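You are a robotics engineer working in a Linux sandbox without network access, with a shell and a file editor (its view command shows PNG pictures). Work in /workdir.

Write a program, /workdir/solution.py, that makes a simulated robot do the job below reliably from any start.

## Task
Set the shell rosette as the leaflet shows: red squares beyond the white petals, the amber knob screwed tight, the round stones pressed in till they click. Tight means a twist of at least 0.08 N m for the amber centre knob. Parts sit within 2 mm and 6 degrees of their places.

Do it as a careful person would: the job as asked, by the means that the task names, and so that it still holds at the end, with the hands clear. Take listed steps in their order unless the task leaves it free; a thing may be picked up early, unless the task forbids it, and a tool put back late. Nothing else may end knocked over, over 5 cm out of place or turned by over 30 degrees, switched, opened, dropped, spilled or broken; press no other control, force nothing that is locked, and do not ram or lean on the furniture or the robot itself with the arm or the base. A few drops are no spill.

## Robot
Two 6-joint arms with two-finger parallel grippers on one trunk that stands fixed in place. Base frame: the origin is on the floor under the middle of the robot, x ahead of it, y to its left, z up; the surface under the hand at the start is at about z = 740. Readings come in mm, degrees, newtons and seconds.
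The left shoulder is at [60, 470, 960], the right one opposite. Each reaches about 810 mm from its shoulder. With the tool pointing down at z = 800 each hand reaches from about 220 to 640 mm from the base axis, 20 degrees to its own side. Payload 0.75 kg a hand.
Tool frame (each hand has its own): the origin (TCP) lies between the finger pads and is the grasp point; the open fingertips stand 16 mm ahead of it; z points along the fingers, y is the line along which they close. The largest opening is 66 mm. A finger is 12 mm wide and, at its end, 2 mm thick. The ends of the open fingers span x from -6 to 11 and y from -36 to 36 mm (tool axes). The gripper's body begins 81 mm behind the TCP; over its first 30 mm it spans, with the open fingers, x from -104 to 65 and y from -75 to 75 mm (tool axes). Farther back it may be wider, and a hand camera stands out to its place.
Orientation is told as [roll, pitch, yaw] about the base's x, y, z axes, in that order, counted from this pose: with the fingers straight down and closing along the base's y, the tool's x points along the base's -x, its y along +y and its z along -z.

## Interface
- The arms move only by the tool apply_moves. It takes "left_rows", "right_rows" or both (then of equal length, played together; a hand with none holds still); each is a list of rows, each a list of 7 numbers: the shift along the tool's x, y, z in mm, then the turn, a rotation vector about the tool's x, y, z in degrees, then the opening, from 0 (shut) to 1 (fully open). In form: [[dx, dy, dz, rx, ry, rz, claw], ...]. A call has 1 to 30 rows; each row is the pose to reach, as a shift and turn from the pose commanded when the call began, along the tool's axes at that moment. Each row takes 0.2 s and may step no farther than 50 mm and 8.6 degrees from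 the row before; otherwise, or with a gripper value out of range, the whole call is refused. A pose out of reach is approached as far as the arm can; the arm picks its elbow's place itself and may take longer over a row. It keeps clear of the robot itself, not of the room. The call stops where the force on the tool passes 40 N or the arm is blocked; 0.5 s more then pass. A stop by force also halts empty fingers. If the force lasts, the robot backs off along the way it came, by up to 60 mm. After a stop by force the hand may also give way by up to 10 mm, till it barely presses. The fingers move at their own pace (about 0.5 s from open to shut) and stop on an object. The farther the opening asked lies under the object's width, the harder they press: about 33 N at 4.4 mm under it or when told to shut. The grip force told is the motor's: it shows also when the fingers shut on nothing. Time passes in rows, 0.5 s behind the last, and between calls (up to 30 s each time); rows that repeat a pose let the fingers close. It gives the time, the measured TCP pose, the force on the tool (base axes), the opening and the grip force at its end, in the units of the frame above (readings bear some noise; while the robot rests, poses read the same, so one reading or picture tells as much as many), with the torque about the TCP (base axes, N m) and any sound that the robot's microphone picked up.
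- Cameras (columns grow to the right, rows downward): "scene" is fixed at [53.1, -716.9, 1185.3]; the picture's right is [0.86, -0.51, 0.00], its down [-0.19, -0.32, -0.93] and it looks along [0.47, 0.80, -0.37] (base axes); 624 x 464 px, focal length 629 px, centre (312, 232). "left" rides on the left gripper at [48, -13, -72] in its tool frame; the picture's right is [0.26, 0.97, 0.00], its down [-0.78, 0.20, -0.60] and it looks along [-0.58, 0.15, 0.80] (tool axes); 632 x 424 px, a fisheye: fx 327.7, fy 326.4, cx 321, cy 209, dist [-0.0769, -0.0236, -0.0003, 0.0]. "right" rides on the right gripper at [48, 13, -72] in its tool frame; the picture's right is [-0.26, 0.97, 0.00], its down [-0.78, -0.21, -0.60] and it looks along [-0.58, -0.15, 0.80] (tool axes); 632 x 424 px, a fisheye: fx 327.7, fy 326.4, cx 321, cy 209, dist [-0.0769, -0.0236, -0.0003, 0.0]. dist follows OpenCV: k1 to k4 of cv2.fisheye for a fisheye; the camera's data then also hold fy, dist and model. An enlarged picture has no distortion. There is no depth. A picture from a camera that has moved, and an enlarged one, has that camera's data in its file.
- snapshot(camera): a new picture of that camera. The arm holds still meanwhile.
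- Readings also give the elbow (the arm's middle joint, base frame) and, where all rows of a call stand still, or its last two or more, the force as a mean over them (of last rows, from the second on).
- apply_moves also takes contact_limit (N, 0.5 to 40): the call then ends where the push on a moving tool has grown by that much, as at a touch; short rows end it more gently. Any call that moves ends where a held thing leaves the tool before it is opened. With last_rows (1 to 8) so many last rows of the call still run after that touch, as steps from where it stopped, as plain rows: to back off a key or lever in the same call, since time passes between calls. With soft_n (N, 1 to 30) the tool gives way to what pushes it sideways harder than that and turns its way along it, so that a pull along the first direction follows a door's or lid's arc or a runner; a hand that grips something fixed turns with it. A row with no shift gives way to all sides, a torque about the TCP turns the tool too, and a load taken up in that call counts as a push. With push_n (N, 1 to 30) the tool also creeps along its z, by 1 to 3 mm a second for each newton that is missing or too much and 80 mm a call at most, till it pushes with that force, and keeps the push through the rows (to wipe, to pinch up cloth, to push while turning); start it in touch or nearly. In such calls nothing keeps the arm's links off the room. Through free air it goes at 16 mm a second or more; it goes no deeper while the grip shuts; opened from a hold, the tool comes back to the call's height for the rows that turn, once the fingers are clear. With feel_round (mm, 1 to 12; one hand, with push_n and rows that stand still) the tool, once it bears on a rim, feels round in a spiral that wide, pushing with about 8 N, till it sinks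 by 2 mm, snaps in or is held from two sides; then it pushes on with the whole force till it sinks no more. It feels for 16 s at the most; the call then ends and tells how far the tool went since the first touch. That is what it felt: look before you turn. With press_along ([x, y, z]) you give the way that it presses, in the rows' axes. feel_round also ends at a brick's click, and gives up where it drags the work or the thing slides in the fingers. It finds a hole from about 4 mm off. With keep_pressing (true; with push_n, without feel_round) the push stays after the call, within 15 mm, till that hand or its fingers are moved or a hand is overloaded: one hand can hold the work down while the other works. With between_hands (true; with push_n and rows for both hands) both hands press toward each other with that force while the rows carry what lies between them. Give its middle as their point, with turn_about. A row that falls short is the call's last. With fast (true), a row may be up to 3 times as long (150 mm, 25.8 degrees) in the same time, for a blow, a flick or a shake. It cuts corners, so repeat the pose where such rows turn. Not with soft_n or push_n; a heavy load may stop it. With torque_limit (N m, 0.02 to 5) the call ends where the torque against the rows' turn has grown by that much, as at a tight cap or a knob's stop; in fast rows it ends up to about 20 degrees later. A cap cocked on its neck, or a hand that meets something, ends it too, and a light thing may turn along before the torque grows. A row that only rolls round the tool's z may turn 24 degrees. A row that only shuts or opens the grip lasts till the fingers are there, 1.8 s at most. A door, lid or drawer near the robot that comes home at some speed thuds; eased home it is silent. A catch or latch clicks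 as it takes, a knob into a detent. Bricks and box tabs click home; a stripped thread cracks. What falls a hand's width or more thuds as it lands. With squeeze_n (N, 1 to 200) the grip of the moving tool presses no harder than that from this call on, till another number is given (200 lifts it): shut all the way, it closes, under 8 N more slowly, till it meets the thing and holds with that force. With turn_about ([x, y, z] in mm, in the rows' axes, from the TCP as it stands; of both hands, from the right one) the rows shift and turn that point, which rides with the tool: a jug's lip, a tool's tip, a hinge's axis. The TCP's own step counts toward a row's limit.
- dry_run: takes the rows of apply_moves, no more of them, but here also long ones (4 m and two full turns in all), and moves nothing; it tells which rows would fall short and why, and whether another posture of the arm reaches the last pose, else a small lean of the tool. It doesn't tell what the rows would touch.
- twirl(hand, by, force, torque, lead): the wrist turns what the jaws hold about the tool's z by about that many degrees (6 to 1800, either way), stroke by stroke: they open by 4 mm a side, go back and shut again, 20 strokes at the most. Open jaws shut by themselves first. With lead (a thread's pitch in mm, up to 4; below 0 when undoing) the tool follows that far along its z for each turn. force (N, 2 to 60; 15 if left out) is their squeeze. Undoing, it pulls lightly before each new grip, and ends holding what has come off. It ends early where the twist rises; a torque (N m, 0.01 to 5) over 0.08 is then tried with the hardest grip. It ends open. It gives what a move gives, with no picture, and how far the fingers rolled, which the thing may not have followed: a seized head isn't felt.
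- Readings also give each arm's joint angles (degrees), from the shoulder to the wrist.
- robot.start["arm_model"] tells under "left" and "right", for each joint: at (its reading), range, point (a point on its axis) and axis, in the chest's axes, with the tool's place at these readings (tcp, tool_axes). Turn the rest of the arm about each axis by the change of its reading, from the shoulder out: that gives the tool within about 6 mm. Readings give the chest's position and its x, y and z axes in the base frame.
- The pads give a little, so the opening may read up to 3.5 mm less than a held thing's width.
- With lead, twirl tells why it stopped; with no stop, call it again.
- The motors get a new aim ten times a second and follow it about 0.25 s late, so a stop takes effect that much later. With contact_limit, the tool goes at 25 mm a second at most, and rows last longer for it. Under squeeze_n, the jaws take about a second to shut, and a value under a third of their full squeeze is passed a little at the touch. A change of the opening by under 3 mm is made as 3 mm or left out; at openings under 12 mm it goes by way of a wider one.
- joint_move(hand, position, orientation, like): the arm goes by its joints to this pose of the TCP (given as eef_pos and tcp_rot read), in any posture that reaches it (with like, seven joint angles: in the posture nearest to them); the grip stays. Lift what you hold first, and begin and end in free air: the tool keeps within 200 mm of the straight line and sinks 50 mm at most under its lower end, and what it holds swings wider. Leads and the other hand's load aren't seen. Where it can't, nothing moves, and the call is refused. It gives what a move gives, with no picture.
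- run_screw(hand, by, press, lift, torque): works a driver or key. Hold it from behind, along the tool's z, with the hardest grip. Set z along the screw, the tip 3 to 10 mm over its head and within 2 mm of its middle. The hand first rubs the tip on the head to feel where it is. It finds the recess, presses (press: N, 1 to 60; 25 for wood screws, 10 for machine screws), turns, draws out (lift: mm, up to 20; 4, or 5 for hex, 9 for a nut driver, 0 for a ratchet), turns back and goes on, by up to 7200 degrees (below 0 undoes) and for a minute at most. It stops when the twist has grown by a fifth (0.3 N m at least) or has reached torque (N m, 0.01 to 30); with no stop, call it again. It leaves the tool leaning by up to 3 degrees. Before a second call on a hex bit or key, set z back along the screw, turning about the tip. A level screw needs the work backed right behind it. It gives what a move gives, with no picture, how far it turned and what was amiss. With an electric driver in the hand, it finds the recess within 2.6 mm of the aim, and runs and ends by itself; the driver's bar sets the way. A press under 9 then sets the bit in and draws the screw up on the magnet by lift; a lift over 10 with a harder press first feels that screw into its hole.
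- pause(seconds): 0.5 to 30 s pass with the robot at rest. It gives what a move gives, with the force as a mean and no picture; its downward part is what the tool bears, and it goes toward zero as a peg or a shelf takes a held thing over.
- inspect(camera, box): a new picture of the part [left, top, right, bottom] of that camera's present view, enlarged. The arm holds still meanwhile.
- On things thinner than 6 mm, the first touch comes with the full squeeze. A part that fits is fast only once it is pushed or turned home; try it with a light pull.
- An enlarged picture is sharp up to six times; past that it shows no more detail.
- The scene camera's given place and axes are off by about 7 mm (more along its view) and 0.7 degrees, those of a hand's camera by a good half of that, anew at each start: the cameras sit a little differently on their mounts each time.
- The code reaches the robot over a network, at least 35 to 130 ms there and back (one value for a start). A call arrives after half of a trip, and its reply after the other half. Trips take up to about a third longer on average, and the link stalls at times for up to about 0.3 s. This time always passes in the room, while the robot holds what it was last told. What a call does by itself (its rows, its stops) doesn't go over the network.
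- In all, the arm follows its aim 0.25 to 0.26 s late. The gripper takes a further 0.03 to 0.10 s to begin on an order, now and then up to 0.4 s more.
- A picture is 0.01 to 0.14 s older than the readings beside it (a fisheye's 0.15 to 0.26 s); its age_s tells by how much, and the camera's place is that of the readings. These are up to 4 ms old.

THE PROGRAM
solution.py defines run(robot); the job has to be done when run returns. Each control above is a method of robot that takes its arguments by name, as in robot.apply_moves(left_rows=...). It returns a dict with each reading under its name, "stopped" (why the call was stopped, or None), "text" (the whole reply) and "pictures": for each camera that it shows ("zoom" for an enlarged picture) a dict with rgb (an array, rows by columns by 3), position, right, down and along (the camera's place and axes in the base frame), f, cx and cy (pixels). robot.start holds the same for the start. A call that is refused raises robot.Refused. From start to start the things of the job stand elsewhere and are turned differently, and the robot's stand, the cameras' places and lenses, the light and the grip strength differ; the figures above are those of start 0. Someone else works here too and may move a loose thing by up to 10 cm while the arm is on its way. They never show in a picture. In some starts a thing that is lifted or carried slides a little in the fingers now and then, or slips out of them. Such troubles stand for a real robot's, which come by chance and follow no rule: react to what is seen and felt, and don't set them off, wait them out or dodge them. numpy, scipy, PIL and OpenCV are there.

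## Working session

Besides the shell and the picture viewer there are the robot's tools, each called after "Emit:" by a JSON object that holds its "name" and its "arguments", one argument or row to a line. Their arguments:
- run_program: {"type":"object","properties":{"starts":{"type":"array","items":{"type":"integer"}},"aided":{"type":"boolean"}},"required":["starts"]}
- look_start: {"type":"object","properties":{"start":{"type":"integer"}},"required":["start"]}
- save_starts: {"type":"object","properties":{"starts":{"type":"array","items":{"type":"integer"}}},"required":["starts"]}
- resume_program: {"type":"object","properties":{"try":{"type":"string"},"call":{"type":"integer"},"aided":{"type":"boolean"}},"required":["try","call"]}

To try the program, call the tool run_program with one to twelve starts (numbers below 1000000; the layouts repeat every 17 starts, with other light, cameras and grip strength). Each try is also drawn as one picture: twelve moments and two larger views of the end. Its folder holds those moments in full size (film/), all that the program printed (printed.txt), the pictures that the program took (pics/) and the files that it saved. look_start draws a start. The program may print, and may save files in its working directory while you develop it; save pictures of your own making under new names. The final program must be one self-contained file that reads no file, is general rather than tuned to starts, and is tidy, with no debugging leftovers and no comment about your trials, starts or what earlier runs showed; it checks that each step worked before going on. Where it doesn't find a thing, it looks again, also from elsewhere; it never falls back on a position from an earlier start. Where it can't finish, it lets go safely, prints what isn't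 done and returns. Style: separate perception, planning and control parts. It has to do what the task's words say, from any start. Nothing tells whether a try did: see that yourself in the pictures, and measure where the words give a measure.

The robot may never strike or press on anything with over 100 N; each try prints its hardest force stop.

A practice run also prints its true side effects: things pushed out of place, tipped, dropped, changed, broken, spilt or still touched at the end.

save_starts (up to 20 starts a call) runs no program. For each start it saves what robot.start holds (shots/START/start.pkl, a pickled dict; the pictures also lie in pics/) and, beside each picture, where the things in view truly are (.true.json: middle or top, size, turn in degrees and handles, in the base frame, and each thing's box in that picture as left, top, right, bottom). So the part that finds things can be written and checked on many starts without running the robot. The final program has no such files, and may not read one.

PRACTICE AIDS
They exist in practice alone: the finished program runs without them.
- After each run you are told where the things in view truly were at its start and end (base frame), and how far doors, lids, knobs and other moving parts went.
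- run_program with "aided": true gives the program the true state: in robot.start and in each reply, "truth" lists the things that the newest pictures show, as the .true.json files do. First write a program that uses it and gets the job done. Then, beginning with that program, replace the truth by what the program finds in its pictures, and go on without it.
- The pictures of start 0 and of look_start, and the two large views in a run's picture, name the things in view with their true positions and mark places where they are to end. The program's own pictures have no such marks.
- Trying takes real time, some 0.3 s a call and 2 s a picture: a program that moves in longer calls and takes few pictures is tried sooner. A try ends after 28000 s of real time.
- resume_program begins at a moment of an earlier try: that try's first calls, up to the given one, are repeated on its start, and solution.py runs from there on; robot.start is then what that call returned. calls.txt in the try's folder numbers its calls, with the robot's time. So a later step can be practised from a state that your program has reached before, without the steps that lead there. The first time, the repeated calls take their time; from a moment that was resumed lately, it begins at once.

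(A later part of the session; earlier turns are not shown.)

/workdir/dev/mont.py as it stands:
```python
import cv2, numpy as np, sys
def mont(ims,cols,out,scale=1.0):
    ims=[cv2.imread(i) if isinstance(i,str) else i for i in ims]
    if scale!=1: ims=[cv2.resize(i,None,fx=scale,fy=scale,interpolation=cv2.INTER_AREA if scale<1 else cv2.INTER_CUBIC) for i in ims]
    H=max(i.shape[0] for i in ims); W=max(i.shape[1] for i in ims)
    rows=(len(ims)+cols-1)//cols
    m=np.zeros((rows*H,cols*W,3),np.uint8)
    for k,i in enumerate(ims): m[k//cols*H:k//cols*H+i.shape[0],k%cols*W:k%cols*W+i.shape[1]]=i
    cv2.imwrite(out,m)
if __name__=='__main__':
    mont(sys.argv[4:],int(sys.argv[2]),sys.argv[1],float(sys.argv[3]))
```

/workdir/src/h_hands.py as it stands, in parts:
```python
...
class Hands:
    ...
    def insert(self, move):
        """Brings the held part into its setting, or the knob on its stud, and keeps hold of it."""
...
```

```bash
cd /workdir; cat src/h_hands.py src/i_job.py
```

```text
from g_scout import *
# ======================================================================================
# Handling: picking, putting down, seating, screwing, pressing and dragging
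# ======================================================================================


class Hands:
    """Carries out single moves, and checks each of them."""

    HOVER, STROKE, TIGHT = 24.0, 156.0, 0.19

    def __init__(self, scout):
        self.scout, self.bench = scout, scout.bench

    def hover(self, arm, tool):
        """Goes to a place just above a tool pose."""
        goal = shifted(tool, self.HOVER * EZ)
        if arm.load is None:
            arm.opening = FULL_GAP
        if not self.scout.travel(arm, arm.joints_for(goal), 16) or norm(arm.miss(goal)) > 15:
            raise Setback("the arm was stopped on its way")

    def rise(self, arm):
        return arm.glide(shifted(arm.pose(), self.HOVER * EZ))

    def close_on(self, arm, tool, width, spare=SPARE):
        """Comes down round a thing and grips it."""
        arm.opening = width + spare
        arm.glide(shifted(tool, 12 * EZ))
        arm.settle(shifted(tool, 12 * EZ), 1.8, 6, tries=2)
        arm.settle(tool, 0.9, 1.4)
        if norm(arm.miss(tool)) > 3.5:
            raise Setback("the fingers don't get down round their aim")
        arm.grip(0)
        trace("shut", arm.gap(), width, arm.miss(tool))
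        if not max(width - 5.5, 1.5) < arm.gap() < width + 2.5:
            raise Setback("the fingers didn't close as they should")

    def let_go(self, arm, spare=SPARE):
        """Opens the fingers a little, and takes them clear."""
        arm.grip(arm.gap() + 1.5 + spare)
        if arm.load is not None:
            arm.load.part.held, arm.load = False, None
        self.rise(arm)

    def pick(self, move):
        arm, part = move.arm, move.part
        self.hover(arm, part.pose @ move.grasp)
        view = arm.look(part.place + CUBE * part.shape.radius, 4)
        pose, share = refit_part(view, part.colour, part.pose, np.diag([0.02, 0.02, 0.3, 4, 4, 0.02]))
        trace("pick refit", offset(part.pose, pose), share)
        if share < 0.35 or part.shape.apart(part.pose, pose) > 6:
            raise Setback(f"a {part.colour} {part.shape.name} doesn't lie as it was seen")
        part.lies_at(frame(part.pose[:3, :3], pose[:3, 3]) if part.shape.folds > 4 else pose)
        self.close_on(arm, part.pose @ move.grasp, move.width)
        move.grasp = inv(part.pose) @ arm.pose()
        move.grasp[:3, 3] += move.grasp[:3, 1] * centring(part.shape, move.grasp)
        arm.load, part.held = move, True
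        if not self.rise(arm):
            raise Setback(f"a {part.colour} {part.shape.name} slipped from the fingers")

    def look_at_load(self, move, points=np.zeros((0, 3))):
        """A picture of the held part, and the part's corners; its place in the fingers is brought up to date."""
        arm, part = move.arm, move.part
        view = arm.look(np.vstack([put(arm.pose() @ inv(move.grasp), part.shape.corners), points]), 12)
        guess, axes = view.tool @ inv(move.grasp), np.kron(np.eye(2), view.tool[:3, :3])
        pose, share = refit_part(view, part.colour, guess, axes @ np.diag([0.02, 0.5, 0.05, 2, 0.01, 1]) @ axes.T)
        if part.shape.folds > 4:
            pose = pose @ frame(about(2, rotvec(inv(pose) @ guess)[2]))
        trace("in hand", axes.T @ offset(guess, pose), share)
        if share > 0.35:
            move.grasp = inv(pose) @ view.tool
        elif move.seat is not None:
            raise Setback(f"a {part.colour} {part.shape.name} sits badly in the fingers")
        return view, put(pose, part.shape.corners)

    def put_down(self, move):
        arm, part = move.arm, move.part
        self.hover(arm, move.drop)
        self.look_at_load(move)
        lowest = min(put(move.drop @ inv(move.grasp), part.shape.corners)[:, 2].min(),
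                     put(move.drop, hand_points(move.width))[:, 2].min())
        tool = shifted(move.drop, (MAT_Z - lowest) * EZ)
        arm.glide(shifted(tool, 4 * EZ), 6)
        for _ in range(2):
            if arm.miss(tool)[2] > 1.2:
                arm.lower(arm.miss(tool)[2] + 1)
        trace("down", arm.miss(tool))
        part.place, part.pose = put(arm.pose() @ inv(move.grasp), part.shape.middle), None
        self.let_go(arm)

    def insert(self, move):
        """Brings the held part into its setting, or the knob on its stud, and keeps hold of it."""
        arm, part, bench = move.arm, move.part, self.bench
        entry = STUD_HEIGHT if part.shape is KNOB else RIM_HEIGHT
        for _ in range(3):
            self.hover(arm, bench.plaque @ move.seat @ move.grasp)
            view, body = self.look_at_load(move, put(bench.plaque @ move.seat, CUBE * [42, 42, 0]))
            plaque = self.scout.check_plaque(view, [body])
            tool = frame((bench.plaque @ move.seat)[:3, :3], (plaque @ move.seat)[:3, 3]) @ move.grasp
            if not np.isfinite(grasp_costs(bench, arm, part, tool[None], move.width - 4, -3.5, 8)[0]):
                raise Setback(f"a {part.colour} {part.shape.name} can't be set as it is held")
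            arm.glide(shifted(tool, (entry + 5) * EZ))
            arm.settle(shifted(tool, (entry - 1.5) * EZ), 0.6, 3, rise=5.5)
            arm.lower(arm.miss(tool)[2] - entry + RIM_HEIGHT + 2)
            trace("lowered", arm.miss(tool), arm.value("ft_force"))
            if arm.miss(tool)[2] > entry - 2.5:
                arm.push(np.r_[np.clip(-2 * arm.miss(tool)[:2], -3, 3), -6])
                trace("pushed", arm.miss(tool), arm.value("ft_force"))
            if arm.gap() < move.width - 6:
                raise Setback(f"a {part.colour} {part.shape.name} slipped from the fingers")
            if arm.miss(tool)[2] < entry - 1.2:
                return
            self.rise(arm)
        raise Setback(f"a {part.colour} {part.shape.name} doesn't go in")

    def set_stone(self, move):
        arm, part = move.arm, move.part
        self.insert(move)
        part.seat = move.seat
        part.lies_at(self.bench.plaque @ part.seat)
        self.let_go(arm, SPARE - 4)
        arm.grip(FULL_GAP)
        self.check_stone(part, arm.look(put(part.pose, CUBE * [42, 42, 8]), 4))

    def check_stone(self, part, view):
        """Makes sure that a stone sits in its setting; one that doesn't counts as loose again."""
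        if not sits_well(view, part.colour, self.scout.check_plaque(view) @ part.seat):
            part.seat, part.pose, part.fast = None, None, False
            raise Setback(f"a {part.colour} {part.shape.name} doesn't sit in its setting")

    def press(self, move):
        """Presses on a round stone with the shut fingertips, harder and harder till it clicks."""
        arm, part = move.arm, move.part
        self.hover(arm, part.pose @ move.grasp)
        self.check_stone(part, arm.look(put(part.pose, CUBE * [42, 42, 8]), 4))
        tool, clicks = part.pose @ move.grasp, arm.link.clicks
        arm.grip(0)
        arm.glide(shifted(tool, 7 * EZ))
        arm.settle(tool, 1.0, 3.5, rise=6)
        arm.lower(arm.miss(tool)[2] + 1)
        for force in (14, 21, 27, 33):
            free = arm.push(-force * EZ)
            trace("press", force, arm.miss(tool), arm.value("ft_force"))
            if not free or arm.link.clicks > clicks or norm(arm.miss(tool)[:2]) > 6:
                break
        part.fast = arm.link.clicks > clicks
        arm.push(0 * EZ)
        self.rise(arm)
        if not part.fast:
            raise Setback("a round stone didn't click")

    def start_knob(self, move):
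        """Puts the knob on its stud and gives it its first turn."""
        arm, twins = move.arm, move.seat @ KNOB.twins
        rolls = arm.joints_for(self.bench.plaque @ twins @ move.grasp)[:, 5]
        move.seat = twins[np.abs(rolls + self.STROKE - 10).argmin()]
        self.insert(move)
        move.part.seat = move.seat
        move.part.lies_at(self.bench.plaque @ move.seat)
        self.turn_knob(arm, self.STROKE)

    def twist(self, arm):
        """The torque against screwing in, with the wrist's own friction (about 0.05 N m) in it."""
        return arm.value("moment")[2]

    def turn_knob(self, arm, roll):
        """One stroke; bearing down keeps the plaque from turning along. True if the twist has ended it."""
        arm.push(-8 * EZ)
        for angle in np.linspace(arm.joints()[5], roll, 4)[1:]:
            stiff = not arm.roll(angle, torque_limit=0.15 if roll > 0 else 0.6) or self.twist(arm) > self.TIGHT
            trace("stroke", arm.joints()[5], self.twist(arm) * 1000, arm.gap(), arm.value("ft_force"), arm.value("eef_pos"))
            if stiff:
                break
        arm.push(0 * EZ)
        self.let_go(arm)
        return stiff

    def take_knob(self, arm, knob, roll):
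        """Grips the knob on its stud with the wrist at an angle; gives how high it still stands."""
        self.hover(arm, knob_grip(self.bench, arm, roll))
        view = arm.look(put(self.bench.plaque, CUBE * [48, 48, 8]), 4)
        height = knob_height(view, self.scout.check_plaque(view))
        if height is None:
            self.bench.lose(knob)
            raise Setback("the knob doesn't stand on its stud")
        self.close_on(arm, knob_grip(self.bench, arm, roll), KNOB_WIDTH)
        return height

    def tighten(self, arm):
        """Turns the gripped knob on in small steps, and lets go of it under the full twist."""
        arm.push(-10 * EZ)
        start, hits = arm.joints()[5], 0
        for step in range(1, 12):
            if not arm.roll(start + 3 * step):
                break
            hits += self.twist(arm) > self.TIGHT
            trace("tighten", arm.joints()[5], self.twist(arm) * 1000, arm.gap())
            if hits == 2:
                break
        self.let_go(arm)
        return hits == 2

    def screw(self, arm, knob):
        """Screws the knob down, stroke by stroke, and tightens it."""
        for _ in range(12):
            self.take_knob(arm, knob, -self.STROKE)
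            if self.turn_knob(arm, self.STROKE):
                height = self.take_knob(arm, knob, 0)
                if self.tighten(arm):
                    if height < 2.8:
                        knob.fast = True
                        return
                    self.take_knob(arm, knob, self.STROKE)
                    self.turn_knob(arm, -self.STROKE)
        raise Setback("the knob doesn't come tight")

    def drag(self, move, shift):
        """Slides the plaque over the mat, by its knob or its stud."""
        arm, bench = move.arm, self.bench
        self.hover(arm, bench.plaque @ move.grasp)
        self.scout.check_plaque(arm.look(put(bench.plaque, CUBE * [55, 55, 0]), 4))
        tool = bench.plaque @ move.grasp
        self.close_on(arm, tool, move.width, SPARE - 3)
        before = arm.miss(tool)
        arm.glide(shifted(tool, before * [1, 1, 0] + shift))
        trace("dragged", arm.miss(shifted(tool, shift)), arm.gap(), arm.value("ft_force"))
        bench.move_plaque(shifted(bench.plaque, (arm.miss(tool) - before) * [1, 1, 0]))
        self.let_go(arm, SPARE - 3)
        arm.grip(FULL_GAP)
        self.scout.check_plaque(arm.look(put(bench.plaque, CUBE * [55, 55, 0]), 4))

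    def stand_clear(self, arm):
        """After a setback: frees the hand, and puts down what it still holds."""
        move = arm.load
        if move is not None and arm.gap() < move.width - 7:
            move.part.place = put(arm.pose(), TIP)
            move.part.place[2] = MAT_Z
            self.bench.lose(move.part)
            arm.load = move = None
        low = self.bench.room(arm.pose(), arm.points()) < 10
        if move is None:
            if low:
                self.let_go(arm, SPARE - 4)
            return
        if low:
            self.rise(arm)
        self.scout.find_plaque(arm)
        move.seat, move.drop = None, plan_drop(self.bench, move)
        if move.drop is None:
            raise GiveUp("there is no room to put a part down")
        self.put_down(move)
from h_hands import *
# ======================================================================================
# The job: what comes next
# ======================================================================================


class Job:
    """Works through the leaflet's steps, one move at a time, on what is known of the bench."""

    TEAMS = {"amber": ("amber", "white", "pink"), "white": ("white", "pink"), "pink": ("pink",),
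             "teal": ("teal",), "red": ("red", "blue"), "blue": ("blue",)}
    MOST_STEPS, MOST_SETBACKS = 200, 45

    def __init__(self, robot):
        link = Link(robot)
        self.arms, self.bench = [Arm(link, name) for name in ("left", "right")], Bench()
        self.scout = Scout(self.arms, self.bench)
        self.hands = Hands(self.scout)
        self.done = False

    def unfastened(self):
        return [part for part in self.bench.parts if part.seat is not None and part.shape in (KNOB, ROUND) and not part.fast]

    def work(self):
        setbacks, shaken = 0, False
        for _ in range(self.MOST_STEPS):
            try:
                if shaken:
                    self.recover()
                    shaken = False
                self.step()
            except Setback as setback:
                print(f"Setback: {setback}.")
                trace("SETBACK", setback)
                setbacks, shaken = setbacks + 1, True
            if self.done or setbacks > self.MOST_SETBACKS:
                return

    def recover(self):
        if self.scout.active is not None:
            self.hands.stand_clear(self.scout.active)
        self.scout.find_plaque(self.scout.nearest_arm(self.bench.plaque[:3, 3]))

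    def step(self):
        bench = self.bench
        colours = [colour for colour in SHAPES if bench.free_seats(colour)]
        checkpoint(self.scout)
        if self.unfastened():
            self.fasten(self.unfastened()[0])
        elif colours:
            if not bench.loose(colours[0]):
                self.scout.search(colours[0])
            elif self.in_reach(bench.loose(*self.TEAMS[colours[0]])):
                self.carry(min(bench.loose(colours[0]), key=self.effort), bench.free_seats(colours[0]))
        elif norm(bench.home - bench.plaque[:3, 3]) < 20 or not self.slide(bench.home - bench.plaque[:3, 3]):
            self.look_over()

    def effort(self, part):
        """Parts that have given trouble come last, and those lying close to the hand first."""
        hand = (self.scout.active or self.arms[0]).pose()[:3, 3]
        return 300 * part.tries + norm(part.place - hand)

    def in_reach(self, parts):
        """True if the plaque lies well for these parts; else one move is made to get it there."""
        bench = self.bench
        shift = plan_station(bench, self.arms, parts)
        if not shift.any():
            return True
        trace("station", shift)
        in_the_way = [part for part in bench.loose() if part.tries < 3 and bench.off_plaque(part.place) > 0
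                      and swept_distance(bench, shift, part.place) < part.shape.radius + 4]
        if in_the_way:
            self.carry(min(in_the_way, key=self.effort), [], shift)
            return False
        return not self.slide(shift)

    def slide(self, shift):
        """Drags the plaque by a shift, or by as much of it as one arm can; False if none can."""
        knob = next((part for part in self.bench.parts if part.seat is not None and part.shape is KNOB), None)
        for share in (1, 0.8, 0.6, 0.4):
            move = plan_drag(self.bench, self.arms, share * shift, knob)
            if move is not None and share * norm(shift) > 5:
                trace("==== drag", share * shift, move.arm.name, angle_between(move.grasp[:3, 2], -EZ))
                self.hands.drag(move, share * shift)
                return True
        return False

    def carry(self, part, seats, swept=np.zeros(3)):
        """Takes a part to one of some seats or a stage nearer to it; without seats, out of the way."""
        bench = self.bench
        trace("====", part.colour, part.place, part.tries, len(seats))
        part.tries += 1
        if not self.scout.measure(part):
            if part.tries > 2:
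                bench.lose(part)
                bench.phantoms.append(part)
            raise Setback(f"it isn't clear how a {part.colour} {part.shape.name} lies")
        move = plan_move(bench, self.arms, part, seats, swept) if part.tries < 6 else None
        move = move or plan_move(bench, self.arms, part, [], swept, roughly=True)
        if move is None:
            neighbours = [other for other in bench.loose() if other is not part and other.tries <= part.tries
                          and norm(other.place - part.place) < 60]
            if not neighbours:
                raise Setback(f"there is no way to grip a {part.colour} {part.shape.name}")
            return self.carry(min(neighbours, key=lambda other: norm(other.place - part.place)), [])
        trace("plan", move.arm.name, move.seat is not None, "tilt", angle_between((part.pose @ move.grasp)[:3, 2], -EZ),
              angle_between((move.drop if move.seat is None else bench.plaque @ move.seat @ move.grasp)[:3, 2], -EZ))
        self.hands.pick(move)
        if move.seat is None:
            self.hands.put_down(move)
            part.tries -= 0.75
        elif part.shape is KNOB:
            self.hands.start_knob(move)
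        else:
            self.hands.set_stone(move)

    def fasten(self, part):
        """Screws the knob tight, or presses a round stone home."""
        if part.shape is KNOB:
            if self.in_reach([]):
                centre = self.bench.plaque[:3, 3]
                self.hands.screw(min(self.arms, key=lambda arm: norm(centre - arm.kinematics.shoulder)), part)
            return
        move = plan_press(self.bench, self.arms, part)
        if move is not None:
            trace("==== press", move.arm.name, angle_between(move.grasp[:3, 2], -EZ))
            self.hands.press(move)
        elif self.in_reach([]):
            raise Setback("a round stone can't be reached to press it")

    def look_over(self):
        """The last look at the whole rosette; whatever seems amiss is checked from close by."""
        scout = self.scout
        view, plaque = scout.find_plaque(scout.nearest_arm(self.bench.plaque[:3, 3]))
        for part in self.bench.parts:
            if part.shape is not KNOB and not sits_well(view, part.colour, plaque @ part.seat):
                arm = scout.nearest_arm(part.place)
                scout.face(arm, part.place, [135, 170], 14)
                self.hands.check_stone(part, arm.look(put(part.pose, CUBE * [42, 42, 8]), 4))
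        self.done = True

    def finish(self):
        """Lets go, takes the hands clear, and tells what is left to do."""
        for arm in sorted(self.arms, key=lambda arm: arm is not self.scout.active):
            try:
                self.hands.stand_clear(arm)
            except (Setback, GiveUp):
                self.hands.let_go(arm)
            self.scout.park(arm)
        missing = [f"{len(self.bench.free_seats(colour))} {colour} to set" for colour in SHAPES if self.bench.free_seats(colour)]
        missing += [f"a {part.colour} {part.shape.name} to fasten" for part in self.unfastened()]
        print("The rosette is set." if self.done else "Not done: " + (", ".join(missing) or "the last check") + ".")


def run(robot):
    job = Job(robot)
    try:
        job.scout.survey()
        job.work()
    except (Setback, GiveUp) as reason:
        print(f"Stopping: {reason}.")
    finally:
        job.finish()
```

Emit:
{"name": "run_program", "arguments": {
  "starts": [5],
  "aided": true
}}

```text
start 5: the program ran to its end; ended at 6881 s after 3576 calls; force stops 0; side effects: none; picture: runs/023_start5/film.png
truly, at the start (base frame, mm): round plaque middle [480.0, 127.0, 764.0], turned -90.0 degrees; white shell petal middle [455.0, 376.0, 757.0], turned 55.0 degrees; red square stone middle [519.0, -145.0, 757.0], turned 8.0 degrees; pink shell petal middle [359.0, 319.0, 757.0], turned -100.0 degrees; blue square stone middle [440.0, -74.0, 757.0], turned 56.0 degrees; white shell petal middle [360.0, 390.0, 757.0], turned 144.0 degrees; red square stone middle [399.0, -170.0, 757.0], turned -31.0 degrees; pink shell petal middle [552.0, 335.0, 757.0], turned -144.0 degrees; blue square stone middle [556.0, -65.0, 757.0],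 turned -150.0 degrees; white shell petal middle [613.0, 355.0, 747.0], turned 88.0 degrees; red square stone middle [555.0, -175.0, 757.0], turned 123.0 degrees; pink shell petal middle [465.0, 307.0, 757.0], turned 175.0 degrees; blue square stone middle [460.0, -26.0, 757.0], turned -28.0 degrees; teal round stone middle [265.0, 299.0, 747.0], turned 27.0 degrees; teal round stone middle [267.0, 217.0, 747.0], turned 124.0 degrees; teal round stone middle [269.0, 171.0, 752.0], turned 177.0 degrees
truly, at the end (base frame, mm): round plaque middle [483.0, 130.0, 764.0], turned -91.0 degrees; white shell petal middle [439.0, 300.0, 757.0], turned -28.0 degrees; red square stone middle [518.0, -145.0, 757.0], turned 9.0 degrees; pink shell petal middle [358.0, 319.0, 757.0], turned -100.0 degrees; blue square stone middle [439.0, -74.0, 757.0], turned 56.0 degrees; white shell petal middle [461.0, 93.0, 777.0], turned -122.0 degrees; red square stone middle [398.0, -170.0, 757.0], turned -30.0 degrees; pink shell petal middle [551.0, 335.0, 757.0], turned -144.0 degrees; blue square stone middle [555.0, -65.0, 757.0], turned -150.0 degrees; white shell petal middle [462.0, 168.0, 777.0], turned 119.0 degrees; red square stone middle [554.0, -175.0, 757.0], turned 123.0 degrees; pink shell petal middle [524.0, 384.0, 757.0], turned -180.0 degrees; blue square stone middle [459.0, -26.0, 757.0], turned -28.0 degrees; teal round stone middle [265.0, 299.0, 747.0], turned 27.0 degrees; teal round stone middle [267.0, 217.0, 747.0], turned 124.0 degrees; teal round stone middle [268.0, 172.0, 747.0], turned -179.0 degrees
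Setback: a white petal sits badly in the fingers.
Setback: a white petal sits badly in the fingers.
Setback: a white petal sits badly in the fingers.
Setback: a white petal sits badly in the fingers.
Setback: a white petal sits badly in the fingers.
Setback: a white petal slipped from the fingers.
Setback: a white petal sits badly in the fingers.
Setback: a white petal sits badly in the fingers.
Setback: a white petal sits badly in the fingers.
Setback: a white petal sits badly in the fingers.
Setback: a white petal sits badly in the fingers.
Setback: a white petal slipped from the fingers.
Setback: a white petal sits badly in the fingers.
Setback: a white petal sits badly in the fingers.
Setback: a white petal sits badly in the fingers.
Setback: a white petal sits badly in the fingers.
Setback: a white petal sits badly in the fingers.
Not done: 1 white to set, 3 pink to set, 6 teal to set, 3 red to set, 3 blue to set.
real 4907
```

```bash
cd /workdir/runs/023_start5; wc -l trace.txt; head -150 trace.txt | cut -c1-190
```

```text
1990 trace.txt
  41 calibrated left 10 10 0.09 [0.0 -0.1 0.0 -3.2 0.9 -3.8 -0.6 -1.0 5.5 -0.2 -0.8 -0.1 0.0 0.0 0.4]
  84 calibrated right 10 10 0.07 [-0.1 0.5 -0.4 -0.8 2.2 -0.9 0.0 -1.0 2.9 0.2 0.1 -0.1 -0.0 -0.5 1.5]
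  90 stock teal [285.6 67.6 757.7] 5.54
  90 stock pink [354.9 316.0 757.7] 5.40
  90 stock teal [263.2 22.6 757.7] 5.16
  90 stock teal [307.5 142.0 757.7] 5.11
  90 stock teal [265.3 214.2 757.7] 4.91
  90 stock blue [457.0 -29.6 757.7] 4.54
  90 stock blue [436.0 -75.4 757.7] 4.50
  90 stock teal [263.5 300.3 757.7] 4.47
  90 stock teal [266.7 169.3 757.7] 4.40
  90 stock white [354.5 392.1 757.7] 4.17
  90 stock white [451.0 376.1 757.7] 3.76
  90 stock red [513.8 -148.1 757.7] 3.62
  90 stock red [394.6 -171.9 757.7] 3.37
  90 stock pink [520.3 381.8 757.7] 2.86
  90 stock red [550.2 -178.6 757.7] 2.83
  90 stock pink [547.1 331.4 757.7] 2.81
  90 stock blue [549.7 -69.8 757.7] 2.20
  90 stock amber [315.5 -75.0 764.1] 2.20
  90 stock white [607.8 354.8 757.7] 2.12
  90 ==== amber [315.5 -75.0 764.1] 0 1
  92 measure amber 1 0.60 0.21 [315.3 -75.0 749.9] [0.0 0.0 1.0] 0.01
  92 plan right False tilt 0.01 0.00
  94 pick refit [1.3 0.5 0.2 -0.0 0.0 -0.2] 0.55
  95 settled 0 [-0.1 -0.8 0.0] 1.19
  96 settled 1 [-0.0 -0.6 0.0] -0.21
  97 shut 26.40 27.80 [0.0 -0.9 -0.4]
 100 in hand [0.3 -0.2 0.1 -0.0 0.9 -0.0] 0.66
 102 down [-0.9 -1.2 -0.2]
 104 ==== amber [328.3 -27.0 763.1] 0.25 1
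 106 measure amber 1 0.61 0.20 [328.8 -26.8 750.0] [0.0 0.0 1.0] 0.01
 106 plan left True tilt 0.01 0.00
 111 pick refit [-0.1 -0.9 0.1 0.0 -0.0 0.2] 0.58
 114 settled 2 [-0.8 -0.8 0.0] -1.18
 120 settled 6 [0.7 -0.5 -0.0] 0.98
 121 shut 26.40 27.80 [0.8 -1.3 1.6]
 125 in hand [-1.2 0.2 -0.9 0.0 0.7 0.0] 0.60
 125 plaque [0.6 -0.7 0.1 0.2 0.0 -0.0]
 126 settled 0 [-0.3 0.0 0.0] -0.18
 127 lowered [-0.4 -0.1 6.4] [-7.9 6.0 5.5]
 129 stroke -44.93 60.00 26.40 [-1.3 2.3 6.1] [482.3 123.5 799.3]
 130 stroke 55.85 60.00 26.40 [1.8 -3.3 7.6] [481.2 122.8 798.9]
 131 stroke 155.87 0.00 26.40 [2.2 -3.2 9.6] [480.6 123.9 798.5]
 138 plaque [0.7 0.9 0.3 0.2 0.1 -0.2]
 138 knob [-0.1 0.0 5.7] 0.58
 139 settled 0 [-0.7 -0.3 0.0] 0.23
 143 settled 4 [0.2 -0.2 0.0] 0.79
 144 shut 26.40 27.84 [-0.4 -0.9 0.5]
 146 stroke -51.98 70.00 26.40 [5.6 -4.8 13.9] [480.7 123.9 795.7]
 147 stroke 51.98 90.00 26.40 [0.7 -0.4 11.1] [481.6 125.0 795.4]
 148 stroke 155.28 120.00 26.40 [11.0 -8.3 9.7] [482.2 123.9 795.1]
 155 plaque [0.7 0.3 0.1 0.2 0.1 -0.0]
 155 knob [-0.1 0.0 5.0] 0.63
 156 settled 0 [0.0 -0.0 0.0] -0.05
 157 settled 1 [-0.5 -0.5 0.0] -0.96
 158 shut 26.70 27.84 [-1.1 -0.5 -1.2]
 160 stroke -52.44 90.00 26.70 [0.4 1.8 9.3] [481.7 124.3 794.5]
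 161 stroke 51.66 90.00 26.70 [10.2 -7.9 13.5] [481.7 124.4 794.2]
 162 stroke 155.57 110.00 26.70 [0.7 -0.2 10.2] [481.6 124.5 793.9]
 169 plaque [0.2 0.1 0.1 0.2 0.1 0.0]
 169 knob [0.0 -0.0 4.2] 0.58
 171 settled 1 [-0.0 1.1 0.0] -2.53
 173 settled 2 [-0.6 0.6 0.0] 0.76
 174 shut 26.40 27.84 [-1.2 -0.1 0.4]
 176 stroke -52.44 90.00 26.40 [7.0 -5.8 10.2] [482.2 124.8 795.8]
 177 stroke 51.74 70.00 26.40 [-1.2 1.5 8.8] [481.7 124.6 795.4]
 178 stroke 155.35 110.00 26.40 [3.2 -3.3 9.6] [481.4 125.0 795.0]
 185 plaque [0.3 0.6 0.2 0.2 0.1 -0.0]
 185 knob [0.0 -0.0 3.3] 0.56
 186 settled 0 [0.2 1.1 0.0] 1.15
 187 settled 1 [0.2 0.8 0.0] 0.96
 188 shut 27.00 27.84 [-0.2 -0.5 0.7]
 190 stroke -51.88 60.00 27.00 [3.8 -2.2 10.7] [482.9 125.2 796.1]
 191 stroke 51.78 60.00 26.70 [-3.0 3.6 8.6] [482.9 125.3 795.9]
 192 stroke 155.53 60.00 27.00 [-0.1 1.5 9.4] [482.9 125.3 795.4]
 199 plaque [0.8 0.1 0.1 0.2 0.1 0.1]
 199 knob [0.1 -0.0 2.8] 0.60
 200 settled 0 [-0.5 0.5 0.0] -0.87
 206 unsettled [-0.6 -0.9 0.0] 2.16
 207 shut 26.40 27.84 [-0.0 -1.7 3.5]
 209 stroke -52.26 10.00 26.40 [-3.9 3.2 11.8] [481.9 125.1 798.7]
 210 stroke 51.73 100.00 26.40 [2.1 0.7 10.9] [483.5 127.0 798.1]
 211 stroke 155.89 40.00 26.40 [8.8 -6.9 8.6] [484.5 125.3 797.7]
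 218 plaque [0.3 0.7 0.2 0.2 0.1 0.1]
 218 knob [0.0 0.1 1.9] 0.50
 219 settled 0 [-0.8 0.7 0.0] -5.17
 224 settled 5 [-0.2 -0.8 0.0] 0.42
 225 shut 26.40 27.84 [-0.7 -1.2 -0.1]
 227 stroke -52.14 60.00 26.40 [9.7 -7.0 13.0] [483.3 125.7 795.1]
 228 stroke 51.45 90.00 26.40 [1.2 -0.9 8.6] [483.6 126.2 794.8]
 229 !! None stopped in row 15 (left hand): the torque grew by the amount asked; the commanded pose is 
 229 stroke 153.97 -70.00 26.40 [3.8 -2.6 3.7] [483.7 125.8 794.2]
 236 plaque [-1.0 0.9 0.0 -0.0 -0.3 0.0]
 236 knob [0.1 -0.0 0.6] 0.52
 237 settled 0 [-0.1 -1.1 0.0] 0.58
 241 settled 4 [0.0 0.2 0.0] 0.43
 242 shut 26.40 27.84 [-0.1 -0.5 0.8]
 244 tighten 1.15 280.00 26.40
 245 tighten 4.15 270.00 26.40
 247 ==== white [451.0 376.1 757.7] 0 3
 249 measure white 1 0.78 0.15 [452.1 375.2 750.4] [0.0 0.0 1.0] 0.03
 249 plan left True tilt 0.03 0.00
 251 pick refit [0.6 -1.4 0.5 -0.0 -0.0 -0.3] 0.93
 252 settled 0 [-1.0 -0.0 0.0] 0.84
 253 settled 1 [-0.4 0.4 0.0] -0.28
 254 shut 20.70 22.40 [-0.1 0.1 -0.6]
 258 in hand [-2.7 -0.1 -0.4 0.0 -0.0 0.0] 0.83
 258 plaque [1.9 0.2 0.1 -0.3 -0.1 -0.1]
 260 settled 1 [0.1 0.1 0.0] -1.39
 261 lowered [2.0 -0.6 6.1] [1.8 -1.8 12.2]
 262 pushed [1.8 -0.7 5.9] [13.1 -12.2 11.0]
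 265 in hand [0.0 0.0 0.0 0.0 0.0 0.0] 0
 265 SETBACK a white petal sits badly in the fingers
 267 found plaque [-0.0 -0.0 0.0 0.0 0.0 -0.1]
 269 in hand [-0.2 0.2 0.1 0.0 1.4 0.1] 0.91
 271 down [-1.4 1.3 0.7]
 275 found plaque [0.4 0.1 0.0 0.0 0.0 0.0]
 275 ==== white [607.8 354.8 757.7] 0 3
 277 measure white 1 0.86 0.02 [610.1 354.8 754.9] [0.0 0.0 -1.0] 0.04
 279 measure white 2 0.75 0.14 [610.9 352.6 740.5] [0.0 0.0 1.0] 0.03
 279 plan left False tilt 15.00 15.00
 282 pick refit [1.5 1.2 0.8 0.0 -0.0 0.2] 0.92
 284 settled 1 [0.3 -0.9 0.0] -0.46
 285 settled 1 [0.1 -0.8 0.0] -0.55
 286 shut 38.40 40.00 [0.2 0.5 -0.8]
 290 in hand [-2.1 0.1 -0.6 -0.0 0.5 0.1] 0.93
 292 down [-1.2 0.3 0.8]
 294 ==== white [487.1 296.2 757.7] 0.25 3
 296 measure white 1 0.83 0.09 [487.6 296.9 750.4] [-0.0 0.0 1.0] 0.03
 298 measure white 2 0.85 0.19 [488.1 297.6 750.4] [0.0 -0.0 1.0] 0.02
 298 plan left True tilt 0.02 0.00
 301 pick refit [-0.5 -2.0 0.6 -0.0 -0.0 -0.2] 0.93
 303 settled 1 [0.1 0.0 0.0] -1.98
 306 settled 3 [0.2 -0.2 0.0] 0.52
 307 shut 20.70 22.40 [1.8 -0.3 1.8]
 310 in hand [-1.1 -0.0 -1.9 -0.0 0.9 0.0] 0.93
 310 plaque [-1.3 -0.0 -0.0 -0.1 -0.3 0.1]
 313 settled 2 [0.0 -0.1 0.0] -0.53
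 314 lowered [-0.8 -0.4 1.8] [-2.5 1.8 8.6]
 318 plaque [0.1 -0.0 0.4 -0.1 -0.3 -0.0]
 318 seat white [-0.0 0.5 0.9 0.9 0.2 -0.6] 0.69
 318 ==== white [354.5 392.1 757.7] 0 2
 320 measure white 1 0.89 0.37 [356.3 388.2 750.4] [0.0 0.0 1.0] 0.02
 320 plan left True tilt 10.02 10.00
 322 pick refit [-0.6 1.2 0.7 -0.0 0.0 -0.4] 0.92
 323 settled 0 [-1.0 -1.0 0.0] 0.32
 325 settled 2 [-0.5 -0.1 0.0] -0.71
 326 shut 20.70 22.40 [-1.1 -0.2 -0.9]
 329 in hand [-0.2 -0.1 -0.5 -0.0 1.0 0.1] 0.89
```

View /workdir/runs/023_start5/film.png

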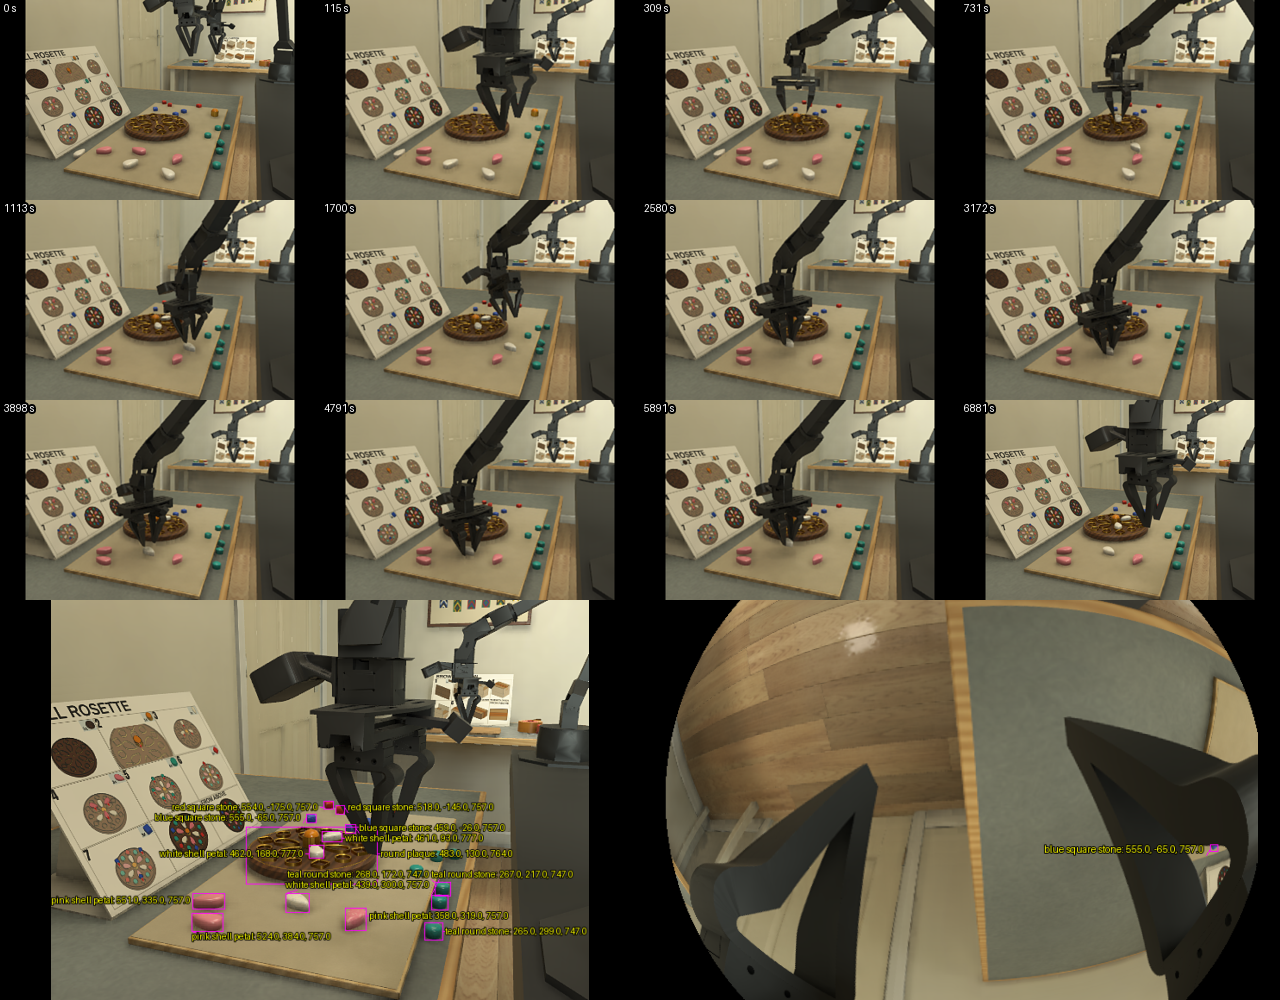

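```bash
cd /workdir/runs/023_start5; sed -n 150,260p trace.txt | cut -c1-150; cat /workdir/dev/pics.py /workdir/dev/load.py /workdir/dev/rec.py; ls -la . ; ls pics | head
```

```text
 329 in hand [-0.2 -0.1 -0.5 -0.0 1.0 0.1] 0.89
 329 plaque [0.2 -1.7 0.5 0.3 -0.1 -0.0]
 334 settled 4 [-0.3 -0.1 0.0] 0.81
 335 lowered [0.5 -0.2 5.0] [-9.5 7.6 10.1]
 336 pushed [-1.2 0.6 2.3] [-6.7 5.9 5.8]
 340 plaque [-0.4 0.5 0.5 0.3 -0.1 -0.5]
 340 seat white [-0.1 0.3 0.8 -0.6 1.0 -2.6] 0.45
 340 ==== white [376.9 250.7 762.3] 1 1
 342 measure white 1 0.77 0.04 [377.4 251.1 750.4] [-0.0 -0.0 1.0] 0.03
 344 measure white 2 0.88 0.23 [376.6 251.5 750.3] [0.0 -0.0 1.0] 0.01
 344 plan left True tilt 10.00 10.00
 346 pick refit [-0.2 0.8 0.2 -0.0 0.0 -0.1] 0.94
 347 settled 0 [0.1 0.1 0.0] -1.47
 353 settled 6 [-0.4 -0.4 0.0] 0.10
 354 shut 20.70 22.40 [1.0 -0.8 0.6]
 357 in hand [0.0 0.0 0.0 0.0 0.0 0.0] 0
 357 SETBACK a white petal sits badly in the fingers
 359 found plaque [-0.5 0.3 0.0 0.0 0.0 0.0]
 361 in hand [-2.1 -0.1 -0.1 0.0 -1.5 -0.1] 0.82
 363 down [-0.7 2.2 0.6]
 367 found plaque [-0.0 0.9 0.0 0.0 0.0 0.0]
 367 ==== white [390.8 262.5 764.0] 2 1
 369 measure white 1 0.92 0.38 [387.6 264.2 750.2] [0.0 -0.0 1.0] 0.01
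 369 plan left True tilt 10.01 10.00
 371 pick refit [1.2 0.8 0.5 -0.0 0.0 -0.1] 0.93
 372 settled 0 [0.7 0.2 0.0] -0.06
 374 settled 2 [-0.5 -0.0 0.0] -0.62
 375 shut 20.70 22.40 [-0.8 0.4 -1.0]
 378 in hand [0.0 0.0 0.0 0.0 0.0 0.0] 0
 378 SETBACK a white petal sits badly in the fingers
 381 found plaque [0.2 -0.6 0.0 0.0 0.0 0.2]
 383 in hand [0.6 -0.1 0.5 -0.0 -1.8 -0.2] 0.86
 385 down [0.2 0.4 0.8]
 389 found plaque [-0.3 0.2 0.0 0.0 0.0 -0.2]
 389 ==== white [437.5 298.0 764.0] 3 1
 391 measure white 1 0.92 0.34 [435.8 302.1 750.3] [-0.0 -0.0 1.0] 0.01
 391 plan left True tilt 10.00 10.00
 393 pick refit [-0.9 -0.9 0.1 -0.0 0.0 -0.2] 0.94
 394 settled 0 [0.8 -1.1 0.0] -0.27
 398 settled 4 [0.1 -0.1 0.0] 0.29
 399 shut 20.70 22.40 [1.2 0.5 0.3]
 402 in hand [0.0 0.0 0.0 0.0 0.0 0.0] 0
 402 SETBACK a white petal sits badly in the fingers
 404 found plaque [0.2 -0.3 0.0 0.0 0.0 0.1]
 406 in hand [-2.9 -0.0 -0.2 0.0 0.4 0.0] 0.82
 408 down [0.0 1.7 0.5]
 412 found plaque [0.1 0.6 0.0 0.0 0.0 -0.0]
 412 ==== white [392.3 261.5 764.2] 4 1
 414 measure white 1 0.88 0.30 [390.9 262.4 750.4] [0.0 0.0 1.0] 0.01
 414 plan left True tilt 10.01 10.00
 416 pick refit [-0.5 0.2 0.2 -0.0 0.0 0.1] 0.94
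 417 settled 0 [1.0 -1.1 0.0] -0.35
 419 settled 2 [-0.0 -0.1 0.0] -0.59
 420 shut 20.70 22.40 [-0.9 -0.5 -0.8]
 423 in hand [0.0 0.0 0.0 0.0 0.0 0.0] 0
 423 SETBACK a white petal sits badly in the fingers
 426 found plaque [0.2 -0.6 0.0 0.0 0.0 0.1]
 428 in hand [-0.3 0.0 0.1 0.0 -0.1 -0.0] 0.80
 430 down [-2.5 0.9 0.5]
 434 found plaque [-0.4 0.8 0.0 0.0 0.0 -0.1]
 434 ==== white [375.6 250.3 764.1] 5 1
 436 measure white 1 0.90 0.10 [373.6 251.4 764.7] [-0.0 0.0 -1.0] 0.03
 439 measure white 2 0.79 0.01 [374.9 250.5 750.5] [0.0 -0.0 1.0] 0.02
 442 measure white 3 0.82 0.12 [375.2 252.1 750.2] [-0.0 -0.0 1.0] 0.03
 442 plan left False tilt 0.00 0.00
 444 pick refit [-1.7 -0.4 0.4 -0.0 0.0 -0.0] 0.93
 445 settled 0 [-0.0 0.8 0.0] 0.55
 446 settled 1 [-0.6 0.0 0.0] 0.65
 447 shut 20.40 23.00 [-0.9 0.1 -0.1]
 450 in hand [-0.4 -0.1 -0.1 0.0 -0.2 -0.1] 0.82
 452 down [-2.8 1.3 0.6]
 454 ==== white [340.0 238.2 757.3] 5.25 1
 456 measure white 1 0.87 0.29 [340.8 239.4 750.3] [0.0 0.0 1.0] 0.02
 456 plan left False tilt 0.00 0.00
 458 pick refit [-0.6 -0.3 0.5 -0.0 0.0 -0.1] 0.93
 459 settled 0 [-1.0 -0.2 0.0] -0.37
 461 settled 2 [-0.1 -0.1 0.0] -0.32
 462 shut 20.40 23.00 [-0.3 0.6 -0.8]
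 465 in hand [0.2 0.0 -0.0 0.0 1.2 0.1] 0.80
 467 down [-2.3 1.7 0.4]
 469 ==== white [340.0 239.2 757.6] 5.50 1
 471 measure white 1 0.82 0.17 [341.0 239.8 750.4] [0.0 -0.0 1.0] 0.05
 471 plan left False tilt 0.00 0.00
 473 pick refit [-0.9 -0.0 0.4 -0.0 0.0 0.4] 0.94
 474 settled 0 [1.4 -1.1 0.0] 0.43
 477 settled 3 [0.3 -0.7 0.0] -0.38
 478 shut 20.40 23.00 [0.5 -0.5 -0.3]
 481 in hand [-0.4 -0.0 -0.3 0.0 0.3 -0.0] 0.80
 483 down [-2.1 0.8 0.4]
 485 ==== white [339.5 238.6 757.2] 5.75 1
 487 measure white 1 0.87 0.28 [339.7 239.7 750.3] [0.0 0.0 1.0] 0.02
 487 plan left False tilt 0.00 0.00
 489 pick refit [0.1 -0.3 0.3 -0.0 0.0 -0.1] 0.93
 490 settled 0 [-0.8 1.1 0.0] -0.46
 491 settled 1 [0.0 -0.8 0.0] -0.95
 492 shut 20.40 23.00 [-0.5 -0.7 -1.3]
 495 in hand [0.0 -0.0 0.3 0.0 -1.3 -0.2] 0.76
 497 down [-2.9 3.7 0.2]
 499 ==== white [338.8 241.3 757.3] 6.00 1
 501 measure white 1 0.84 0.22 [339.4 242.9 750.4] [0.0 -0.0 1.0] 0.03
 501 plan left False tilt 0.00 0.00
 503 pick refit [-0.8 -0.5 0.5 -0.0 0.0 -0.4] 0.93
 504 settled 0 [-1.4 -0.0 0.0] -1.59
 507 settled 3 [-0.3 -0.7 0.0] -0.53
 508 shut 20.10 23.00 [-1.0 -0.0 -0.8]
 511 in hand [-0.3 -0.0 0.1 0.0 0.3 0.0] 0.87
 513 down [-1.0 1.7 0.8]
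 515 ==== white [341.8 238.8 757.6] 6.25 1
 517 measure white 1 0.83 0.25 [342.5 240.1 750.4] [0.0 -0.0 1.0] 0.04
 517 plan left False tilt 0.00 0.00
 519 pick refit [-0.5 -0.2 0.3 -0.0 0.0 0.3] 0.93
import sys,glob; sys.path.insert(0,'/workdir/dev')
from mont import mont
# usage: pics.py run slice cols scale
fs=sorted(glob.glob(f'/workdir/runs/{sys.argv[1]}*/pics/*.png'),key=lambda f:int(f.split('/')[-1].split('_')[0])); fs=[f for f in fs if not f.split('/')[-1].startswith('000')]
sel=[]
for part in sys.argv[2].split(','):
    sel+=eval(f'fs[{part}]') if ':' in part else [fs[int(part)]]
print(len(fs),[f.split('/')[-1][:-4] for f in sel]); mont(sel,int(sys.argv[3]),'/workdir/tmp/a.png',float(sys.argv[4]))
import sys; sys.path[:0]=['/workdir/src','/workdir/dev']
from f_control import *
import pickle
from mont import mont
np.set_printoptions(precision=2,suppress=True,linewidth=170)
class FakeRobot:
    def __init__(s,st): s.start=st
def load(run):
    """returns arms, log, notes, and a function giving the View of log entry k"""
    log,notes=pickle.load(open(f'/workdir/runs/{run}/log.pkl','rb'))
    link=Link(FakeRobot(log[0][2])); arms={h:Arm(link,h) for h in ('left','right')}
    cal=[kw for k,t,kw in notes if t=='cal']
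    if cal:
        for a,e in zip(arms.values(),cal[-1]["errors"]): a.errors=e+np.r_[np.zeros(14),5*run.startswith("009")]
    def view(k):
        j=k
        while 'left_eef_pos' not in log[j][2]: j-=1
        link.state=log[j][2]; return View(log[k][2]['pictures']['zoom'],arms[log[k][1]['camera']])
    for h,a in arms.items():
        ks=[k for k,t,kw in notes if t=='finger' and log[k][1]['camera']==h]
        if ks:
            c=view(ks[0]).rgb[:200].reshape(-1,3); c=c[(c[:,0]>c[:,2]*1.2)&(c[:,0]<c[:,2]*1.8)&(c[:,1]>90)]; a.mat=np.median(c,0)
    if cal and 'mat' in cal[-1]:
        for a,m in zip(arms.values(),cal[-1]['mat']): a.mat=m
    return arms,log,notes,view
def bgr(v): return np.ascontiguousarray(v.rgb[...,::-1].astype(np.uint8))

def draw(im,v,P,col=(0,255,0)):
    h=cv2.convexHull(v.project(P).astype(np.float32))[:,0]; cv2.polylines(im,[(h*16).astype(np.int32)],True,col,1,cv2.LINE_AA,4); return im
"""dev harness: records all calls"""
import pickle, numpy as np, time
class Rec:
    def __init__(s,robot):
        s.__dict__.update(r=robot,start=robot.start,Refused=robot.Refused,log=[('start',{},robot.start)],notes=[],t0=time.time())
    def __getattr__(s,n):
        f=getattr(s.r,n)
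        def g(**kw):
            r=f(**kw); s.log.append((n,kw,r)); return r
        return g
    def note(s,tag,**kw): s.notes.append((len(s.log)-1,tag,kw))
    def save(s,pics=True):
        log=s.log if pics else [(n,kw,{k:v for k,v in r.items() if k!='pictures'}) for n,kw,r in s.log]
        pickle.dump((log,s.notes),open('log.pkl','wb'))
def extra(r):
    return {k:v for k,v in r.items() if not k.startswith(('left_','right_','chest')) and k not in('text','pictures','truth','time') and v is not None and 'allow a turn' not in k}
total 887496
drwxr-xr-x  5 agent agent      4096 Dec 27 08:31 .
drwxr-xr-x 31 agent agent      4096 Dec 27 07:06 ..
-rw-r--r--  1 agent agent     88399 Jan  1  1970 calls.txt
drwxr-xr-x  2 agent agent      4096 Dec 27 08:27 ck
drwxr-xr-x  2 agent agent      4096 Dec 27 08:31 film
-rw-r--r--  1 agent agent   1376436 Jan  1  1970 film.png
-rw-r--r--  1 agent agent 907140107 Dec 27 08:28 log.pkl
drwxr-xr-x  2 agent agent     57344 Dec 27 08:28 pics
-rw-r--r--  1 agent agent       943 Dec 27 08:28 printed.txt
-rw-r--r--  1 agent agent       221 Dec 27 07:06 solution.py
-rw-r--r--  1 agent agent     86784 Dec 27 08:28 trace.txt
000_left.json
000_left.png
000_right.json
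000_right.png
000_scene.json
000_scene.png
011_zoom.json
011_zoom.png
012_zoom.json
012_zoom.png
```

```bash
cd /workdir; cat runs/023_start5/pics/258_zoom.json | head -c 900; echo; cat dev/mont.py; cat > dev/pic.py <<'E'
import sys,glob; sys.path.insert(0,'/workdir/dev')
from mont import mont
# usage: pic.py run n1,n2,.. cols scale
d=glob.glob(f'/workdir/runs/{sys.argv[1]}*')[0]
sel=[glob.glob(f'{d}/pics/{int(n):03d}_zoom.png')[0] for n in sys.argv[2].split(',')]
mont(sel,int(sys.argv[3]),'/workdir/tmp/a.png',float(sys.argv[4]))
E
python3 dev/pic.py 023 258,265,310,329,357,378 3 0.6; python3 -c "
from PIL import Image; print(Image.open('/workdir/runs/023_start5/pics/258_zoom.png').size)"
```

```text
import cv2, numpy as np, sys
def mont(ims,cols,out,scale=1.0):
    ims=[cv2.imread(i) if isinstance(i,str) else i for i in ims]
    if scale!=1: ims=[cv2.resize(i,None,fx=scale,fy=scale,interpolation=cv2.INTER_AREA if scale<1 else cv2.INTER_CUBIC) for i in ims]
    H=max(i.shape[0] for i in ims); W=max(i.shape[1] for i in ims)
    rows=(len(ims)+cols-1)//cols
    m=np.zeros((rows*H,cols*W,3),np.uint8)
    for k,i in enumerate(ims): m[k//cols*H:k//cols*H+i.shape[0],k%cols*W:k%cols*W+i.shape[1]]=i
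    cv2.imwrite(out,m)
if __name__=='__main__':
    mont(sys.argv[4:],int(sys.argv[2]),sys.argv[1],float(sys.argv[3]))cat: runs/023_start5/pics/258_zoom.json: No such file or directory
Traceback (most recent call last):
  File "/workdir/dev/pic.py", line 5, in <module>
    sel=[glob.glob(f'{d}/pics/{int(n):03d}_zoom.png')[0] for n in sys.argv[2].split(',')]
         ~~~~~~~~~~~~~~~~~~~~~~~~~~~~~~~~~~~~~~~~~~~~^^^
IndexError: list index out of range
Traceback (most recent call last):
  File "<string>", line 2, in <module>
    from PIL import Image; print(Image.open('/workdir/runs/023_start5/pics/258_zoom.png').size)
                                 ~~~~~~~~~~^^^^^^^^^^^^^^^^^^^^^^^^^^^^^^^^^^^^^^^^^^^^^^
FileNotFoundError: [Errno 2] No such file or directory: '/workdir/runs/023_start5/pics/258_zoom.png'
```

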